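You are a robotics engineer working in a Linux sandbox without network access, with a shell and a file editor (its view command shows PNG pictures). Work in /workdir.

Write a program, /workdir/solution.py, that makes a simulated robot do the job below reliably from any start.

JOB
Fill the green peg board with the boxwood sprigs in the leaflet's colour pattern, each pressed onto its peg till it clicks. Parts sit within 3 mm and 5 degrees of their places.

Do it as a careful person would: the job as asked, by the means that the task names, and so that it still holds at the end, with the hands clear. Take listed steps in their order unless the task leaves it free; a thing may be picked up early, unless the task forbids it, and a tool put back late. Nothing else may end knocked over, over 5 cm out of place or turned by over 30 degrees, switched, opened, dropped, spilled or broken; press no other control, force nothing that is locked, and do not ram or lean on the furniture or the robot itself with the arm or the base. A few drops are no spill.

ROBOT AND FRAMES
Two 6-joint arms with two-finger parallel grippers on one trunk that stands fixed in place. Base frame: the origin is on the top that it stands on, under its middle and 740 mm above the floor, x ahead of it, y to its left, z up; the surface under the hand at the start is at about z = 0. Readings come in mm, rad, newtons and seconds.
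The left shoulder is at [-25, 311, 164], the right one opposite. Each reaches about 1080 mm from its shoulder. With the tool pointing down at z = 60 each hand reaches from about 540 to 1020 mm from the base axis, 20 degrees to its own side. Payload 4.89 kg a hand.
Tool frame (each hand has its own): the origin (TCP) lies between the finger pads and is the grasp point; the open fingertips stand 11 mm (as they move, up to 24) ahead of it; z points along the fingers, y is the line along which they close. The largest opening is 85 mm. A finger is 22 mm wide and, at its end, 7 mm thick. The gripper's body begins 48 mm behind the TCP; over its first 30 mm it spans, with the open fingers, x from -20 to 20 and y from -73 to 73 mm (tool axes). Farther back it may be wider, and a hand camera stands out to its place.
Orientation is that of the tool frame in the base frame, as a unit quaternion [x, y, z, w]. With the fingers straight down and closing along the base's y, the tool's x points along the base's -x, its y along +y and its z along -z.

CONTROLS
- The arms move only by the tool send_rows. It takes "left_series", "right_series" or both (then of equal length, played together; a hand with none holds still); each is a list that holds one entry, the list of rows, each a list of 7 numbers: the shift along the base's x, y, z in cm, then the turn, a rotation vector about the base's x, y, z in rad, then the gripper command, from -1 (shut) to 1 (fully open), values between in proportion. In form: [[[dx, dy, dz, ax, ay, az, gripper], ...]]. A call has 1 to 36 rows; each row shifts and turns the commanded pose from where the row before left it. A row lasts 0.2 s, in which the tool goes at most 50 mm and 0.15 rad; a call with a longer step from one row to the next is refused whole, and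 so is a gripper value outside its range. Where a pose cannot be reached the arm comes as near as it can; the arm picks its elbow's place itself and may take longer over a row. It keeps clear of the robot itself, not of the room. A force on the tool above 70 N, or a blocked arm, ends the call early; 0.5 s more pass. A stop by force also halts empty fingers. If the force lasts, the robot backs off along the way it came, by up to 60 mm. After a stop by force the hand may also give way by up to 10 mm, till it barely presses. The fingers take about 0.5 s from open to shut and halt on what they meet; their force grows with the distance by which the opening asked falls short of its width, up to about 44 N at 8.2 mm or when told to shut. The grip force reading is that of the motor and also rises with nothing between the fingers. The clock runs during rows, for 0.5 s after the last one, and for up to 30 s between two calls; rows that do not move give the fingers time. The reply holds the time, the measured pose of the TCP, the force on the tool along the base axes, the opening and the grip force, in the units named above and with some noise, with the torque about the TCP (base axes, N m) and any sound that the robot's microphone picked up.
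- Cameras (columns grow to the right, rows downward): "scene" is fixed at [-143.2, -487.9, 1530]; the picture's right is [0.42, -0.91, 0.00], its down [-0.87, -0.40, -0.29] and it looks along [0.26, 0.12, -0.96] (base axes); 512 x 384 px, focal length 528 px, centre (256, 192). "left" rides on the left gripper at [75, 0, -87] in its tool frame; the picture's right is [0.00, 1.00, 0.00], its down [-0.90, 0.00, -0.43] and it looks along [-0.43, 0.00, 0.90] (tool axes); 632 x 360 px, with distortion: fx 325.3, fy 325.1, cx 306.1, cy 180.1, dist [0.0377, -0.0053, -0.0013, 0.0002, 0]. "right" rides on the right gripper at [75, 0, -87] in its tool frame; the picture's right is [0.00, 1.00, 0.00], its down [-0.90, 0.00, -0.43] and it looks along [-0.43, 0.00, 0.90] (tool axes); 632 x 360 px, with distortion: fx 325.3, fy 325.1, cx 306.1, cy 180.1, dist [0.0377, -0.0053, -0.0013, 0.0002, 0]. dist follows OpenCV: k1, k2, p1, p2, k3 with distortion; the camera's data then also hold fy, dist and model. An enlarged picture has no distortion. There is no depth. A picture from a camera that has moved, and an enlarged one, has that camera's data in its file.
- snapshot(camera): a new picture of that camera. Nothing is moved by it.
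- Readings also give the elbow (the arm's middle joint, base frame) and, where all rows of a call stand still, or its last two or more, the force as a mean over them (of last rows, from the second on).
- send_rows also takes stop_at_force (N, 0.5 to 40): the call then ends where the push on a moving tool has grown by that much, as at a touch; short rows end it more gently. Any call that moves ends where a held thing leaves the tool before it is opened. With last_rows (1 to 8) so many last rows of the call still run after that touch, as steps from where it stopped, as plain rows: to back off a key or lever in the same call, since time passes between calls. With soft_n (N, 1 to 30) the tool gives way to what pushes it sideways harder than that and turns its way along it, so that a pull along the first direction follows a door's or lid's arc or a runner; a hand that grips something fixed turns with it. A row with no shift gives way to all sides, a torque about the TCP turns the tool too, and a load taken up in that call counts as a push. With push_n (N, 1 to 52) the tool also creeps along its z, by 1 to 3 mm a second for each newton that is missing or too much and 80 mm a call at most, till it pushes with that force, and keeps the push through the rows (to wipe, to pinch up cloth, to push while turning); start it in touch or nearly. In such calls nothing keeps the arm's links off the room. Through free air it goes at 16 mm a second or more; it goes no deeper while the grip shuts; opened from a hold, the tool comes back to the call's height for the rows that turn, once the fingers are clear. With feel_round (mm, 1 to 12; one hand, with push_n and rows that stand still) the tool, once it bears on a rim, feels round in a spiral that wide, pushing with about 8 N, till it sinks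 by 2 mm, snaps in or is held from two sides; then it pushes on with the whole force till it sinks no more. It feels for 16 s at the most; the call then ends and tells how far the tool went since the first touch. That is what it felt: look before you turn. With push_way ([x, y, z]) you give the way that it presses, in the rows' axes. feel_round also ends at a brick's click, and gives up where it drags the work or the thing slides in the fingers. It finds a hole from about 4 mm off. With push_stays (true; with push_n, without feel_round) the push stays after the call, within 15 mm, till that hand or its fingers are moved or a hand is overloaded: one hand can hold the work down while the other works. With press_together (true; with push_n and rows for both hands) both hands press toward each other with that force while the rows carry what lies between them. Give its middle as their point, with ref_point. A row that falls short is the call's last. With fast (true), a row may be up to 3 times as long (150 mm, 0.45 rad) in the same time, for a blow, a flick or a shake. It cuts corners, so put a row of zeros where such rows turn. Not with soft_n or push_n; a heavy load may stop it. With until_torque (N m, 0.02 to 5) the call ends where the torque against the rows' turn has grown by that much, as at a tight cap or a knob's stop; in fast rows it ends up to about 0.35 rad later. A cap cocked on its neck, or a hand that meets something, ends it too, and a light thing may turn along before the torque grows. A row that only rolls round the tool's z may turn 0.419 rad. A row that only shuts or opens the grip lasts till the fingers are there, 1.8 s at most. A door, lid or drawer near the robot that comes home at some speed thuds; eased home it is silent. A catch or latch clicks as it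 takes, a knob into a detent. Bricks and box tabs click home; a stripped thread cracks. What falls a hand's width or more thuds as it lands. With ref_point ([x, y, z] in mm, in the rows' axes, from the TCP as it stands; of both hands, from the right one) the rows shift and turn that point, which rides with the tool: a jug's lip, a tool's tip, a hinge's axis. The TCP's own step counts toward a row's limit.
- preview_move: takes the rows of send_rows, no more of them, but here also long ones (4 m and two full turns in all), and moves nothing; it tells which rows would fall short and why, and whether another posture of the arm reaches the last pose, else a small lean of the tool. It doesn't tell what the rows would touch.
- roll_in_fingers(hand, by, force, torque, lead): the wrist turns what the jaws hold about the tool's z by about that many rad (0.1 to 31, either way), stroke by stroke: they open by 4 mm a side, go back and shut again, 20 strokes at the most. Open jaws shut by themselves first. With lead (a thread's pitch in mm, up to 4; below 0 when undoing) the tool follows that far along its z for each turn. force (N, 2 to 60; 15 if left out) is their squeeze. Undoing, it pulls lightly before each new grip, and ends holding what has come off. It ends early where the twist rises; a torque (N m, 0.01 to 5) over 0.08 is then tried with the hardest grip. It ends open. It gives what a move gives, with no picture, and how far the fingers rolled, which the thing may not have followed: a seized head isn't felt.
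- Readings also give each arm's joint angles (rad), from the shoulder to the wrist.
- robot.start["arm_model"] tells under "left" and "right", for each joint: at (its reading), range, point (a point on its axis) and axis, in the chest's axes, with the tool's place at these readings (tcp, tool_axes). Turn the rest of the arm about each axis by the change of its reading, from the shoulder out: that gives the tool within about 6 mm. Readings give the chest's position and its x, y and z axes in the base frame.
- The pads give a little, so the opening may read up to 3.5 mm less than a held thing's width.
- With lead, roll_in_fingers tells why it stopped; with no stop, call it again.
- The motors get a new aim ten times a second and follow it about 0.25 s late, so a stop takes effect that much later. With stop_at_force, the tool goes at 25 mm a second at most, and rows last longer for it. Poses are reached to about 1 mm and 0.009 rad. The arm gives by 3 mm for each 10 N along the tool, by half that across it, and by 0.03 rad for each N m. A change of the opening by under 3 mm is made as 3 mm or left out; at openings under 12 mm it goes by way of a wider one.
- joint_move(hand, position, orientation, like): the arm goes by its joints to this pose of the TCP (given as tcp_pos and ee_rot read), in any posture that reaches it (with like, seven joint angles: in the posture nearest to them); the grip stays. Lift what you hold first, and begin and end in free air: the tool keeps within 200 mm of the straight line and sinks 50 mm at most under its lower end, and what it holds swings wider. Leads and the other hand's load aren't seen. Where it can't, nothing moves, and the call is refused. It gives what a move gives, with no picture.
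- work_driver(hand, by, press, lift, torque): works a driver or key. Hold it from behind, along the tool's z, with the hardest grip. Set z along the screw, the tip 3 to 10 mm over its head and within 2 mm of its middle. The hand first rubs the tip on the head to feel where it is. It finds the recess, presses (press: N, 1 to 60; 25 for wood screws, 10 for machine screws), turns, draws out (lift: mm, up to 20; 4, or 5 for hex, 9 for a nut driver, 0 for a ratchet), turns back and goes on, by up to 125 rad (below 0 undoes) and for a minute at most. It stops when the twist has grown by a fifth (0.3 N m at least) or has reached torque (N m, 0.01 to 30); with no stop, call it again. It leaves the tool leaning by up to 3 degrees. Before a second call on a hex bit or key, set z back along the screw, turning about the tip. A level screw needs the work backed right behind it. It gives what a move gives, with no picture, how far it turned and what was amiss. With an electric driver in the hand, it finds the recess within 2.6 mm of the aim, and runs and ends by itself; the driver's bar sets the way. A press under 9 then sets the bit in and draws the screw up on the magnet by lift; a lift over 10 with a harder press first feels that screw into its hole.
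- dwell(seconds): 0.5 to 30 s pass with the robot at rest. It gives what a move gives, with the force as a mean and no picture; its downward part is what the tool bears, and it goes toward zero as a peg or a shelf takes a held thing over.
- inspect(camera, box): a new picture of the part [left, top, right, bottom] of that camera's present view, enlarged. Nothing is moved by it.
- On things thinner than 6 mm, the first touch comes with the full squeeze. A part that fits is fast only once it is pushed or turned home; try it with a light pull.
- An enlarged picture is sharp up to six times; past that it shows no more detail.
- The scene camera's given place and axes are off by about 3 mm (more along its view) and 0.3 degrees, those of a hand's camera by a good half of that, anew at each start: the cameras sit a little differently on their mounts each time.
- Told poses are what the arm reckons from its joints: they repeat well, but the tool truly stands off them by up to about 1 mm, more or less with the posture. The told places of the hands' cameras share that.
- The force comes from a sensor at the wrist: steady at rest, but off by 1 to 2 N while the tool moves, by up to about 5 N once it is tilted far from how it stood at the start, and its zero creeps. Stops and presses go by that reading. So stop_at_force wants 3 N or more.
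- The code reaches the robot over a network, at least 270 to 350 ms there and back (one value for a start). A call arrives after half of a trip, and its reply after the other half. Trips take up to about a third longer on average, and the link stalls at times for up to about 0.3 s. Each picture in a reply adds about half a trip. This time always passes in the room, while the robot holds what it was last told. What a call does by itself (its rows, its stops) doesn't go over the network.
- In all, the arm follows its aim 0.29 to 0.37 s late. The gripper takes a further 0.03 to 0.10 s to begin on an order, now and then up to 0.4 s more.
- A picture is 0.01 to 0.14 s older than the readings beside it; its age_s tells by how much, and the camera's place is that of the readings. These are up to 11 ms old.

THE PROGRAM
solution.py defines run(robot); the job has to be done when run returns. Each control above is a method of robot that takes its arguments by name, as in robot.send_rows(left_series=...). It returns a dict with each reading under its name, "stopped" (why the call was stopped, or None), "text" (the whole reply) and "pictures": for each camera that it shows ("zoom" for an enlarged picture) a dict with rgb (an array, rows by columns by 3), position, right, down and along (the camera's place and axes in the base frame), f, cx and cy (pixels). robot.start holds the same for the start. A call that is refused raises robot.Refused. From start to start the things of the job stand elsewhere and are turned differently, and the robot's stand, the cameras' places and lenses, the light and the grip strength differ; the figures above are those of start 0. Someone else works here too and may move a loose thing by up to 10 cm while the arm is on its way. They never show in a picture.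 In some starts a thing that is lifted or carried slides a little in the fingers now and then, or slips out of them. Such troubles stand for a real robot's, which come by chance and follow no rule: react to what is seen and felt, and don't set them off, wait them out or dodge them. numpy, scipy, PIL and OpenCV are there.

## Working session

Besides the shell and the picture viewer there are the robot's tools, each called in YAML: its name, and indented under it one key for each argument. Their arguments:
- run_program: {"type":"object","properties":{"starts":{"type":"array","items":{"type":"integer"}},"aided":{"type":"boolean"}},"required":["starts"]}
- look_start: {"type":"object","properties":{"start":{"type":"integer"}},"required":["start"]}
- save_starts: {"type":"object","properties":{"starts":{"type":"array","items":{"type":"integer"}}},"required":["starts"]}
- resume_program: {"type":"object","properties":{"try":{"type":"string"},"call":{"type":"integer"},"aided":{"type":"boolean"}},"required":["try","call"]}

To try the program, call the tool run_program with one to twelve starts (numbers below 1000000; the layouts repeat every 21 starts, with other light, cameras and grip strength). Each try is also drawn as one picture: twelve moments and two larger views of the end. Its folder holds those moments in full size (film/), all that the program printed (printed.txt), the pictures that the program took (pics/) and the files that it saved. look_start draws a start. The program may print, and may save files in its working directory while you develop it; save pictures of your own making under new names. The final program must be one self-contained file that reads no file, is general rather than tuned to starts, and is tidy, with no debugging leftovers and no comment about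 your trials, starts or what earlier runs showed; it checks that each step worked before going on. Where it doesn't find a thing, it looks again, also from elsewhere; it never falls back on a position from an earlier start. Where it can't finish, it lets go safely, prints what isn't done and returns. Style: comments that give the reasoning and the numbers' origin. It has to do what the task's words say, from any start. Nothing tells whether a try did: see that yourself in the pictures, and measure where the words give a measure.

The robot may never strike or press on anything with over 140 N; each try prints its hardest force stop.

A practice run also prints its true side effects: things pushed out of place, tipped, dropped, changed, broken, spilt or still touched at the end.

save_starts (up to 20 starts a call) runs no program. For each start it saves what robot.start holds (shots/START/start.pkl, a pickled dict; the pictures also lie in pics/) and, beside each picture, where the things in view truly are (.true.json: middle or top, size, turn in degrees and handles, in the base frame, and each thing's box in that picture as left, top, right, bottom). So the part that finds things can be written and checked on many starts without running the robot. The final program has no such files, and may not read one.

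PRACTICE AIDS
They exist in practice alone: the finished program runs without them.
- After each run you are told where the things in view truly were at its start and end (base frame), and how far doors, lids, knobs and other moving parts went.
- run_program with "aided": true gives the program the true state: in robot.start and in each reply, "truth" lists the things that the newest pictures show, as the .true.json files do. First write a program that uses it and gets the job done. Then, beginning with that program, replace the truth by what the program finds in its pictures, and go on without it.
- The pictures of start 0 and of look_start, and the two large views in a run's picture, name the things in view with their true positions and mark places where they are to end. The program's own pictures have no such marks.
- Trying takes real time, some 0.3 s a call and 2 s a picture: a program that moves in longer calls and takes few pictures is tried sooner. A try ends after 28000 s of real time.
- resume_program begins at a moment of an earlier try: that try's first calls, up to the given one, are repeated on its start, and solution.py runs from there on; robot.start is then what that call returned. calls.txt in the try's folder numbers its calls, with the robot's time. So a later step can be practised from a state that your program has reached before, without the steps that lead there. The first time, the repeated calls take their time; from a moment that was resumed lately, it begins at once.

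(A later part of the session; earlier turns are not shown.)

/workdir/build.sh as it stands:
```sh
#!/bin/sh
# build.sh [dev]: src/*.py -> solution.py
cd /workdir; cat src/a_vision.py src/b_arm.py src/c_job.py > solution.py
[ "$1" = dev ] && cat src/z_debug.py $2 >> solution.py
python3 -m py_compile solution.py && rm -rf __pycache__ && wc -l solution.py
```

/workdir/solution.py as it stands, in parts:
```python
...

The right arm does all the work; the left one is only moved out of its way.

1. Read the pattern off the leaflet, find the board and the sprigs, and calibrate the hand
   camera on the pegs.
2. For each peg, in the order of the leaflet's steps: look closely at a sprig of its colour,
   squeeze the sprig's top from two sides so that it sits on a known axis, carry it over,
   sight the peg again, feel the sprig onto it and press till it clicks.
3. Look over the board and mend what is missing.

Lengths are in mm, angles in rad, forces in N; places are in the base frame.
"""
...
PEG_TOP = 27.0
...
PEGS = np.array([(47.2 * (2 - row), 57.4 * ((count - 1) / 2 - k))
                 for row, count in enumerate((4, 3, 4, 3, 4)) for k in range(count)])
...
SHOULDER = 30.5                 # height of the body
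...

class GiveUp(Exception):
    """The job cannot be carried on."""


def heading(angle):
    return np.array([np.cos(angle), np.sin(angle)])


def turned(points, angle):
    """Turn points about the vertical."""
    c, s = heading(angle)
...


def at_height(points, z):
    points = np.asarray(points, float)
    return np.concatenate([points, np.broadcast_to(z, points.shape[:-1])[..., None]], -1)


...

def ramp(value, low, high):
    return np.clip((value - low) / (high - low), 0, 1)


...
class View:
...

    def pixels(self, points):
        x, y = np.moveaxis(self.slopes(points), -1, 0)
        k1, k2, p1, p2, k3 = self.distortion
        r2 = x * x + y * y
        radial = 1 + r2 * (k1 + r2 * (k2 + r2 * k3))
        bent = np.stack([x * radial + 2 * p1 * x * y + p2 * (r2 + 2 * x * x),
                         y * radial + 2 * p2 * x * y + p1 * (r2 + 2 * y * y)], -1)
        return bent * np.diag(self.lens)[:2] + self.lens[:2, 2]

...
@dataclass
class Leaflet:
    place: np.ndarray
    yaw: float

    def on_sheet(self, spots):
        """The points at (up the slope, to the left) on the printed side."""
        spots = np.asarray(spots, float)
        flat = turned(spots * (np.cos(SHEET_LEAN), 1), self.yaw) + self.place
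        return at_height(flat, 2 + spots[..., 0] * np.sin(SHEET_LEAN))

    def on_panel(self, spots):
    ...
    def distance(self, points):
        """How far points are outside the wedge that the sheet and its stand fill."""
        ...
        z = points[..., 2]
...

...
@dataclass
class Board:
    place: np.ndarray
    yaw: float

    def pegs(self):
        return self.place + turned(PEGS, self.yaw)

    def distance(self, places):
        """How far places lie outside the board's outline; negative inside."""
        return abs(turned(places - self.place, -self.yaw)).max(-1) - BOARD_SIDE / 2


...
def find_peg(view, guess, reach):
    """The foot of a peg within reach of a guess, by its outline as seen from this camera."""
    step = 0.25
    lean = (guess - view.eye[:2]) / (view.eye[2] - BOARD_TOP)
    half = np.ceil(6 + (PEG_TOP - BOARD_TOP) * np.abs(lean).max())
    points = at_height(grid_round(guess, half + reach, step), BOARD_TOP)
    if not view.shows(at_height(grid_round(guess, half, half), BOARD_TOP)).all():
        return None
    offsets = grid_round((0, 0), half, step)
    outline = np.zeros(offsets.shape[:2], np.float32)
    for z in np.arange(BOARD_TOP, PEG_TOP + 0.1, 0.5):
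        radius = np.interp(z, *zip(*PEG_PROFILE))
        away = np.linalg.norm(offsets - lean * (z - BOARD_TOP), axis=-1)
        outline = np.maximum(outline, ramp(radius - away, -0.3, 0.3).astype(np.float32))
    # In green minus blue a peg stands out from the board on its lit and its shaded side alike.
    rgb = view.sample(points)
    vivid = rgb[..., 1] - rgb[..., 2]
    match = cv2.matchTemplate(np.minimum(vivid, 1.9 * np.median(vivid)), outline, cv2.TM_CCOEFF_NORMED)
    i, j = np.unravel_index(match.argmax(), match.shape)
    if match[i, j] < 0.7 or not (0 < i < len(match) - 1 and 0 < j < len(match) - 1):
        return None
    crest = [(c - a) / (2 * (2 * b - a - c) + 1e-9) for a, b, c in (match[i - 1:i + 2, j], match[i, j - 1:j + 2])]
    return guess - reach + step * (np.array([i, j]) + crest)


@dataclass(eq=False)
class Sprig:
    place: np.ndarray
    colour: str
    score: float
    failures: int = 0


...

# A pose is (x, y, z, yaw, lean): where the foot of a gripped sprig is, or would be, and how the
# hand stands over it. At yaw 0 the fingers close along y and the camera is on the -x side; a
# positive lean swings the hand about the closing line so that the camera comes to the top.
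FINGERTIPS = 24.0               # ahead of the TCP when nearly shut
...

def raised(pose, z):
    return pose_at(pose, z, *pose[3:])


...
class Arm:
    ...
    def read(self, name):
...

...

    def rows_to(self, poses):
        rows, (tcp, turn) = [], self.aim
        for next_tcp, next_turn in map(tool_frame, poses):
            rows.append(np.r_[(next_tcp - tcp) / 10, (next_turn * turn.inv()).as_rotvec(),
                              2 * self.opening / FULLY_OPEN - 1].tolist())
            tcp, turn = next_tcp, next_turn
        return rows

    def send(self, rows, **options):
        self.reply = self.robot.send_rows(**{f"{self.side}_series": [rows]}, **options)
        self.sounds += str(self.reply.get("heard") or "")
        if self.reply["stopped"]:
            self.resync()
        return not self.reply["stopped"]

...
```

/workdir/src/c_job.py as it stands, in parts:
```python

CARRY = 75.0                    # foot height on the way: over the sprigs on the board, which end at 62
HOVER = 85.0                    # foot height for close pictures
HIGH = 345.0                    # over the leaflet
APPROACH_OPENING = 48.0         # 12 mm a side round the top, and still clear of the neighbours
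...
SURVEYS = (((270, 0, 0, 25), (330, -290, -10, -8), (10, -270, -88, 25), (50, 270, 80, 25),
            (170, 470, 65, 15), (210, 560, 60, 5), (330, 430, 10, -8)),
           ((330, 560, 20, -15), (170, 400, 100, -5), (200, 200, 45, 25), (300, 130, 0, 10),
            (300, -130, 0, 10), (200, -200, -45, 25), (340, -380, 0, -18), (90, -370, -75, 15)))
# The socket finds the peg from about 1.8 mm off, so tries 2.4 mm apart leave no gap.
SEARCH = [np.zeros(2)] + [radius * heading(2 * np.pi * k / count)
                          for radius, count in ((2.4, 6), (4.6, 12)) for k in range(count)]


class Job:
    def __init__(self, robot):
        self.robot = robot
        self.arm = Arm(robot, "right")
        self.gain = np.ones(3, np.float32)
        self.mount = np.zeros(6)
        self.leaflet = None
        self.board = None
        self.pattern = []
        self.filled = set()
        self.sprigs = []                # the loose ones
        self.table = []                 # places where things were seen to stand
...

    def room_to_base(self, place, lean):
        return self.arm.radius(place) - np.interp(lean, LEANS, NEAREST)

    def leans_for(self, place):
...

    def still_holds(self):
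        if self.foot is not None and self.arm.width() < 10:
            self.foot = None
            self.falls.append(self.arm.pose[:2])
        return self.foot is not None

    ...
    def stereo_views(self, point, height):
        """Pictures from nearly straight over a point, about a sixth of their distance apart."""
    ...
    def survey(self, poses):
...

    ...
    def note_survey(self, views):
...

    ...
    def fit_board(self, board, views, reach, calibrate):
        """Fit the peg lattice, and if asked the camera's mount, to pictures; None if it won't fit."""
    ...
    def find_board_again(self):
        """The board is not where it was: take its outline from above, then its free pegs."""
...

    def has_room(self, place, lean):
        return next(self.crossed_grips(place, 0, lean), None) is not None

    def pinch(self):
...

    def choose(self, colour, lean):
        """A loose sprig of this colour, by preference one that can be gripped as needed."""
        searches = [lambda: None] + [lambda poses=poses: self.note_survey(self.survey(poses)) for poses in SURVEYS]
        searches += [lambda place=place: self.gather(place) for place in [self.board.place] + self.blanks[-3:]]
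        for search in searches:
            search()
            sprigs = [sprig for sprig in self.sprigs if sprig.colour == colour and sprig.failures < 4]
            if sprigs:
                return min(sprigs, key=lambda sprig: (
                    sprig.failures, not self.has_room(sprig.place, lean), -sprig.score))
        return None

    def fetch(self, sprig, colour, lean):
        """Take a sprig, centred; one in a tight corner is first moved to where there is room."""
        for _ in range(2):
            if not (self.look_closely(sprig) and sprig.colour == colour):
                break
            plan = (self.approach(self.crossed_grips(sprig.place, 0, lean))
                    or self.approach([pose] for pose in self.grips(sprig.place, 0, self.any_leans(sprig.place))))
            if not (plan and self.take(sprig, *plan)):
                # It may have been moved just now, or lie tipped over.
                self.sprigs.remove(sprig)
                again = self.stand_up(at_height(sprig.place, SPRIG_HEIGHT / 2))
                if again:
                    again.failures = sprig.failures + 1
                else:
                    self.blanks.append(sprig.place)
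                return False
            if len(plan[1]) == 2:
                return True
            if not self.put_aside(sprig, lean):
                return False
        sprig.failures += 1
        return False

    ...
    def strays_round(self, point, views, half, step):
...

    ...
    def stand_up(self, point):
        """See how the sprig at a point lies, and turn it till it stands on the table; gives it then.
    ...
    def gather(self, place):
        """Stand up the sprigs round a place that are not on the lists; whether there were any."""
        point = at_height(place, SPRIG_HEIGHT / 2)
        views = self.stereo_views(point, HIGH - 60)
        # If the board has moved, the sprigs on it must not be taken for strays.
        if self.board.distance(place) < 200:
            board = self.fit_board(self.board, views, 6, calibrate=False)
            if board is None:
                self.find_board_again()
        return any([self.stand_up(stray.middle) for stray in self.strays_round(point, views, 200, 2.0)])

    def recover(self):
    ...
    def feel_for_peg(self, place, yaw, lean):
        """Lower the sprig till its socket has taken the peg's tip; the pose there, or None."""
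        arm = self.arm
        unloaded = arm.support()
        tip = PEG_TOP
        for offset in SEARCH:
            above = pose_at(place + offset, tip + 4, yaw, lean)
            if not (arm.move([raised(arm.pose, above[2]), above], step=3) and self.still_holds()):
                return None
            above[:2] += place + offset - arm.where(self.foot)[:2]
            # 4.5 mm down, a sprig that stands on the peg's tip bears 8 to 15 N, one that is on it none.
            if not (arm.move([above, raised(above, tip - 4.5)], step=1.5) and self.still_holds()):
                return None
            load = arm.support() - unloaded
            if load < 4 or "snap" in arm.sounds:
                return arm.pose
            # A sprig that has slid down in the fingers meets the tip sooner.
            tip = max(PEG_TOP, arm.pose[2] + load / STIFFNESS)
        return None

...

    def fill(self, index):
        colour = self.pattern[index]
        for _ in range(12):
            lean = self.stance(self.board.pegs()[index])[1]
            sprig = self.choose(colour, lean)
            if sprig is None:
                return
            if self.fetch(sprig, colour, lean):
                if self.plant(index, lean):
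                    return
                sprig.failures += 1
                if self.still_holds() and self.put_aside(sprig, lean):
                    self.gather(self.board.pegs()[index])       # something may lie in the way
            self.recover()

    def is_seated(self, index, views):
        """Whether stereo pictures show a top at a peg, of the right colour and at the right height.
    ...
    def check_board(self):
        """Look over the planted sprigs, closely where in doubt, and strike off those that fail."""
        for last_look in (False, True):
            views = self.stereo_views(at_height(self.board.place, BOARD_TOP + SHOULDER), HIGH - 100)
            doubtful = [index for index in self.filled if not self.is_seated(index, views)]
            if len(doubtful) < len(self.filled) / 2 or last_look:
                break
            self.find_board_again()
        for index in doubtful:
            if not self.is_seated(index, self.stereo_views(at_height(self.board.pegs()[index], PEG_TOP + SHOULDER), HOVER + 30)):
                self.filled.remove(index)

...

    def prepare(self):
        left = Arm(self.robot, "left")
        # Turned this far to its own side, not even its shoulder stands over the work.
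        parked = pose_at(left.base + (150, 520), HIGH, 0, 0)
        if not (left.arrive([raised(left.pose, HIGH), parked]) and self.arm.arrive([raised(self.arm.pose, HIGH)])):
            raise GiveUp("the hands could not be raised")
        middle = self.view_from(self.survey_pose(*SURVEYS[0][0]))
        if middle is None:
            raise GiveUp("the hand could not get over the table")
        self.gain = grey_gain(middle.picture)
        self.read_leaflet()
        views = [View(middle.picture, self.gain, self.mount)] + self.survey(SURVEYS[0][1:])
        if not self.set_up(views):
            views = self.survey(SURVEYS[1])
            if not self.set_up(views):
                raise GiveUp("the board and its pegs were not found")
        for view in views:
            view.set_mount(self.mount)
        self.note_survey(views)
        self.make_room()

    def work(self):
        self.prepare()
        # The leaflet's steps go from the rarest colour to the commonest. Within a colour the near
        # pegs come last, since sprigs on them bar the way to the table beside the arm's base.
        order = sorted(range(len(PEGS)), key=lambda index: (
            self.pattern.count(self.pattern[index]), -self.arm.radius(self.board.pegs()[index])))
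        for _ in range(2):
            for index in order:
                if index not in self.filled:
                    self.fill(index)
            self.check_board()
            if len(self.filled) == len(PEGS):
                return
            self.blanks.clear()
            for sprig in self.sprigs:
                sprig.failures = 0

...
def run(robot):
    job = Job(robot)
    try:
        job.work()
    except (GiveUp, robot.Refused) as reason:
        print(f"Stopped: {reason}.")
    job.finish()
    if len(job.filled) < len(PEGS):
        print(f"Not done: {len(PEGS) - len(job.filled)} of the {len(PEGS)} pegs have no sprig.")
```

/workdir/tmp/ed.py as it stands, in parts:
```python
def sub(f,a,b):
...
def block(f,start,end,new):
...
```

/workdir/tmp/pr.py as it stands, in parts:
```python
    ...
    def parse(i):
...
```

```bash
cd /workdir/tmp; cat ed.py; cp -r ../src src_033; cat > e34.py <<'E'
from ed import *
sub(V,'''The right arm does all the work; the left one is only moved out of its way.

1. Read the pattern off the leaflet, find the board and the sprigs, and calibrate the hand
   camera on the pegs.
2. For each peg, in the order of the leaflet's steps: look closely at a sprig of its colour,
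   squeeze the sprig's top from two sides so that it sits on a known axis, carry it over,
   sight the peg again, feel the sprig onto it and press till it clicks.
3. Look over the board and mend what is missing.
''','''The right arm does all the work; the left one is only moved out of its way.

1. Read the pattern off the leaflet, find the board and the sprigs, and calibrate the hand
   camera on the pegs. A board too close to the arm's base is slid out by a centimetre or two.
2. For each peg, in the order of the leaflet's steps: look closely at a sprig of its colour,
   squeeze the sprig's top from two sides so that it sits on a known axis, carry it over,
   sight the peg again, feel the sprig onto it and press till it clicks.
   A sprig that slips out of the fingers is found by stereo, stood up and used like the others.
3. Look over the board and mend what is missing.
''')
sub(V,'''class GiveUp(Exception):
    """The job cannot be carried on."""


def heading(angle):
    return''','''class GiveUp(Exception):
    """The job cannot be carried on."""


# ---- Seeing

def heading(angle):
    """The level unit vector at an angle from the base's x."""
    return''')
sub(V,'''def at_height(points, z):
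''','''def at_height(points, z):
    """Table places (x, y) as points at height z."""
''')
sub(V,'''def ramp(value, low, high):
''','''def ramp(value, low, high):
    """A soft threshold: 0 below low, 1 above high."""
''')
sub(V,'''    def pixels(self, points):
''','''    def pixels(self, points):
        """Where points lie in the picture, by OpenCV's lens model."""
''')
sub(V,'''class Leaflet:
''','''class Leaflet:
    """Where the leaflet stands."""
''')
sub(V,'''class Board:
''','''class Board:
    """Where the board's middle lies, and how it is turned."""
''')
sub(V,'''class Sprig:
''','''class Sprig:
    """An upright loose sprig. score tells how plainly it was seen, from 0 to 1."""
''')
sub(V,'''    crest = [''','''    # A parabola through the best match and its neighbours places the peak between the pixels.
    crest = [''')
sub(A,'''

# A pose is (x''','''

# ---- The arm

# A pose is (x''')
sub(A,'''def raised(pose, z):
''','''def raised(pose, z):
    """The same pose at another height."""
''')
sub(A,'''    def rows_to(self, poses):
''','''    def rows_to(self, poses):
        """The rows of send_rows that lead through these poses."""
''')
sub(A,'''    def send(self, rows, **options):
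''','''    def send(self, rows, **options):
        """Play rows and note what was heard; False if the robot stopped."""
''')
sub(J,'''

CARRY = 75.0''','''

# ---- The job

CARRY = 75.0''')
sub(J,'''# The socket finds the peg from about 1.8 mm off, so tries 2.4 mm apart leave no gap.
SEARCH = [np.zeros(2)] + [radius * heading(2 * np.pi * k / count)
                          for radius, count in ((2.4, 6), (4.6, 12)) for k in range(count)]
''','''# The socket takes the peg from about 1.2 mm off, so probes 1.6 mm apart leave no gap.
SEARCH = [np.zeros(2)] + [radius * heading(2 * np.pi * k / count)
                          for radius, count in ((1.6, 6), (3.1, 12)) for k in range(count)]
''')
sub(J,'''class Job:
''','''class Job:
    """What is known of the table, and the steps of the work."""

''')
sub(J,'''    def room_to_base(self, place, lean):
''','''    def room_to_base(self, place, lean):
        """How much nearer to the arm's base than this place the hand could work with a lean."""
''')
sub(J,'''    def still_holds(self):
''','''    def still_holds(self):
        """Whether a sprig is in the fingers; notes where one has slipped out."""
''')
sub(J,'''    def has_room(self, place, lean):
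''','''    def has_room(self, place, lean):
        """Whether a sprig at this place could be centred and taken with this lean."""
''')
block(J,'''    def choose(self, colour, lean):''','''    def fetch(self''','''    def best_known(self, colour, lean):
        """A loose sprig of this colour, by preference one that can be gripped as needed."""
        sprigs = [sprig for sprig in self.sprigs if sprig.colour == colour and sprig.failures < 4]
        return min(sprigs, default=None,
                   key=lambda sprig: (sprig.failures, not self.has_room(sprig.place, lean), -sprig.score))

    def choose(self, colour, lean):
        """The next sprig. If none is known, look over the table again, then for fallen ones."""
        places = [self.board.place] + self.blanks[-3:]
        for poses in SURVEYS:
            if self.best_known(colour, lean) is None:
                self.note_survey(self.survey(poses))
        for place in places:
            if self.best_known(colour, lean) is None:
                self.gather(place)
        return self.best_known(colour, lean)

''')
sub(J,'''        """The next sprig. If none is known, look over the table again, then for fallen ones."""
        places = [self.board.place] + self.blanks[-3:]
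        for poses in SURVEYS:
            if self.best_known(colour, lean) is None:
                self.note_survey(self.survey(poses))
        for place in places:
            if self.best_known(colour, lean) is None:
                self.gather(place)
        return self.best_known(colour, lean)
''','''        """The next sprig. If none is known, look over the table again, then for fallen ones."""
        for poses in SURVEYS:
            if not self.usable(colour):
                self.note_survey(self.survey(poses))
        for place in [self.board.place] + self.blanks[-3:]:
            if not self.usable(colour):
                self.gather(place)
        # One that can be gripped as needed saves setting it down in between.
        return min(self.usable(colour), default=None,
                   key=lambda sprig: (sprig.failures, not self.has_room(sprig.place, lean), -sprig.score))
''')
block(J,'''    def best_known(self''','''    def choose(self''','''    def usable(self, colour):
        return [sprig for sprig in self.sprigs if sprig.colour == colour and sprig.failures < 4]

''')
sub(J,'''        if self.board.distance(place) < 200:
            board = self.fit_board(self.board, views, 6, calibrate=False)
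            if board is None:
                self.find_board_again()
        return any([self.stand_up(stray.middle) for stray in self.strays_round(point, views, 200, 2.0)])
''','''        if self.board.distance(place) < 200 and self.fit_board(self.board, views, 6, calibrate=False) is None:
            self.find_board_again()
        stood_up = [self.stand_up(stray.middle) for stray in self.strays_round(point, views, 200, 2.0)]
        return any(stood_up)
''')
sub(J,'''            if load < 4 or "snap" in arm.sounds:''','''            if load < 7 or "snap" in arm.sounds:''')
sub(J,'''            # 4.5 mm down, a sprig that stands on the peg's tip bears 8 to 15 N, one that is on it none.
''','''            # Sent 4.5 mm down, a sprig that stands on the peg's tip bears 9 to 15 N, one that slides on next to none.
''')
sub(J,'''    def fill(self, index):
''','''    def fill(self, index):
        """Get a sprig onto one peg. After a miss the sprig is set down and another is tried."""
''')
sub(J,'''            if not self.is_seated(index, self.stereo_views(at_height(self.board.pegs()[index], PEG_TOP + SHOULDER), HOVER + 30)):
''','''            top = at_height(self.board.pegs()[index], PEG_TOP + SHOULDER)
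            if not self.is_seated(index, self.stereo_views(top, HOVER + 30)):
''')
sub(J,'''    def prepare(self):
''','''    def prepare(self):
        """Park the left arm, read the leaflet, and find the board and the sprigs."""
''')
sub(J,'''    def work(self):
''','''    def work(self):
        """Fill the pegs and check them; a second round mends what the check finds."""
''')
sub(J,'''    if len(job.filled) < len(PEGS):
        print(f"Not done: {len(PEGS) - len(job.filled)} of the {len(PEGS)} pegs have no sprig.")
''','''    empty = [index + 1 for index in range(len(PEGS)) if index not in job.filled]
    if empty:
        print(f"Not done: no sprig is seated on pegs {empty}, counted row by row from the far left.")
''')
E
python3 e34.py; cd ..; ./build.sh; awk 'length>120{print FILENAME":"FNR": "length}' solution.py; python3 -m pyflakes solution.py 2>&1 | head; python3 - <<'E'
import ast,re,collections
T=open('/workdir/solution.py').read(); t=ast.parse(T)
names=[n.name for n in ast.walk(t) if isinstance(n,(ast.FunctionDef,ast.ClassDef))]+[x.id for n in t.body if isinstance(n,ast.Assign) for tg in n.targets for x in ast.walk(tg) if isinstance(x,ast.Name)]
print([n for n in names if len(re.findall(r'\b'+n+r'\b',T))<2])
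E
diff <(cat tmp/src_033/c_job.py) src/c_job.py | head -150
```

```text
def sub(f,a,b):
    s=open(f).read(); assert s.count(a)==1,(f,a[:80],s.count(a)); open(f,'w').write(s.replace(a,b))
def block(f,start,end,new):
    s=open(f).read(); assert s.count(start)==1,(start,s.count(start)); i=s.index(start); j=s.index(end,i+1) if end else len(s); open(f,'w').write(s[:i]+new+s[j:])
V,A,J='/workdir/src/a_vision.py','/workdir/src/b_arm.py','/workdir/src/c_job.py'
1391 solution.py
python3.13: No module named pyflakes
['run']
2a3,4
> # ---- The job
> 
22c24
< # The socket finds the peg from about 1.8 mm off, so tries 2.4 mm apart leave no gap.
---
> # The socket takes the peg from about 1.2 mm off, so probes 1.6 mm apart leave no gap.
24c26
<                           for radius, count in ((2.4, 6), (4.6, 12)) for k in range(count)]
---
>                           for radius, count in ((1.6, 6), (3.1, 12)) for k in range(count)]
27a30,31
>     """What is known of the table, and the steps of the work."""
> 
45a50
>         """How much nearer to the arm's base than this place the hand could work with a lean."""
117a123
>         """Whether a sprig is in the fingers; notes where one has slipped out."""
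306a313
>         """Whether a sprig at this place could be centred and taken with this lean."""
418a426,428
>     def usable(self, colour):
>         return [sprig for sprig in self.sprigs if sprig.colour == colour and sprig.failures < 4]
> 
420,429c430,439
<         """A loose sprig of this colour, by preference one that can be gripped as needed."""
<         searches = [lambda: None] + [lambda poses=poses: self.note_survey(self.survey(poses)) for poses in SURVEYS]
<         searches += [lambda place=place: self.gather(place) for place in [self.board.place] + self.blanks[-3:]]
<         for search in searches:
<             search()
<             sprigs = [sprig for sprig in self.sprigs if sprig.colour == colour and sprig.failures < 4]
<             if sprigs:
<                 return min(sprigs, key=lambda sprig: (
<                     sprig.failures, not self.has_room(sprig.place, lean), -sprig.score))
<         return None
---
>         """The next sprig. If none is known, look over the table again, then for fallen ones."""
>         for poses in SURVEYS:
>             if not self.usable(colour):
>                 self.note_survey(self.survey(poses))
>         for place in [self.board.place] + self.blanks[-3:]:
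>             if not self.usable(colour):
>                 self.gather(place)
>         # One that can be gripped as needed saves setting it down in between.
>         return min(self.usable(colour), default=None,
>                    key=lambda sprig: (sprig.failures, not self.has_room(sprig.place, lean), -sprig.score))
554,558c564,567
<         if self.board.distance(place) < 200:
<             board = self.fit_board(self.board, views, 6, calibrate=False)
<             if board is None:
<                 self.find_board_again()
<         return any([self.stand_up(stray.middle) for stray in self.strays_round(point, views, 200, 2.0)])
---
>         if self.board.distance(place) < 200 and self.fit_board(self.board, views, 6, calibrate=False) is None:
>             self.find_board_again()
>         stood_up = [self.stand_up(stray.middle) for stray in self.strays_round(point, views, 200, 2.0)]
>         return any(stood_up)
606c615
<             # 4.5 mm down, a sprig that stands on the peg's tip bears 8 to 15 N, one that is on it none.
---
>             # Sent 4.5 mm down, a sprig that stands on the peg's tip bears 9 to 15 N, one that slides on next to none.
610c619
<             if load < 4 or "snap" in arm.sounds:
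---
>             if load < 7 or "snap" in arm.sounds:
645a655
>         """Get a sprig onto one peg. After a miss the sprig is set down and another is tried."""
681c691,692
<             if not self.is_seated(index, self.stereo_views(at_height(self.board.pegs()[index], PEG_TOP + SHOULDER), HOVER + 30)):
---
>             top = at_height(self.board.pegs()[index], PEG_TOP + SHOULDER)
>             if not self.is_seated(index, self.stereo_views(top, HOVER + 30)):
686a698
>         """Park the left arm, read the leaflet, and find the board and the sprigs."""
707a720
>         """Fill the pegs and check them; a second round mends what the check finds."""
740,741c753,755
<     if len(job.filled) < len(PEGS):
<         print(f"Not done: {len(PEGS) - len(job.filled)} of the {len(PEGS)} pegs have no sprig.")
---
>     empty = [index + 1 for index in range(len(PEGS)) if index not in job.filled]
>     if empty:
>         print(f"Not done: no sprig is seated on pegs {empty}, counted row by row from the far left.")
```

```bash
cd /workdir; ./build.sh dev
```

```text
1447 solution.py
```

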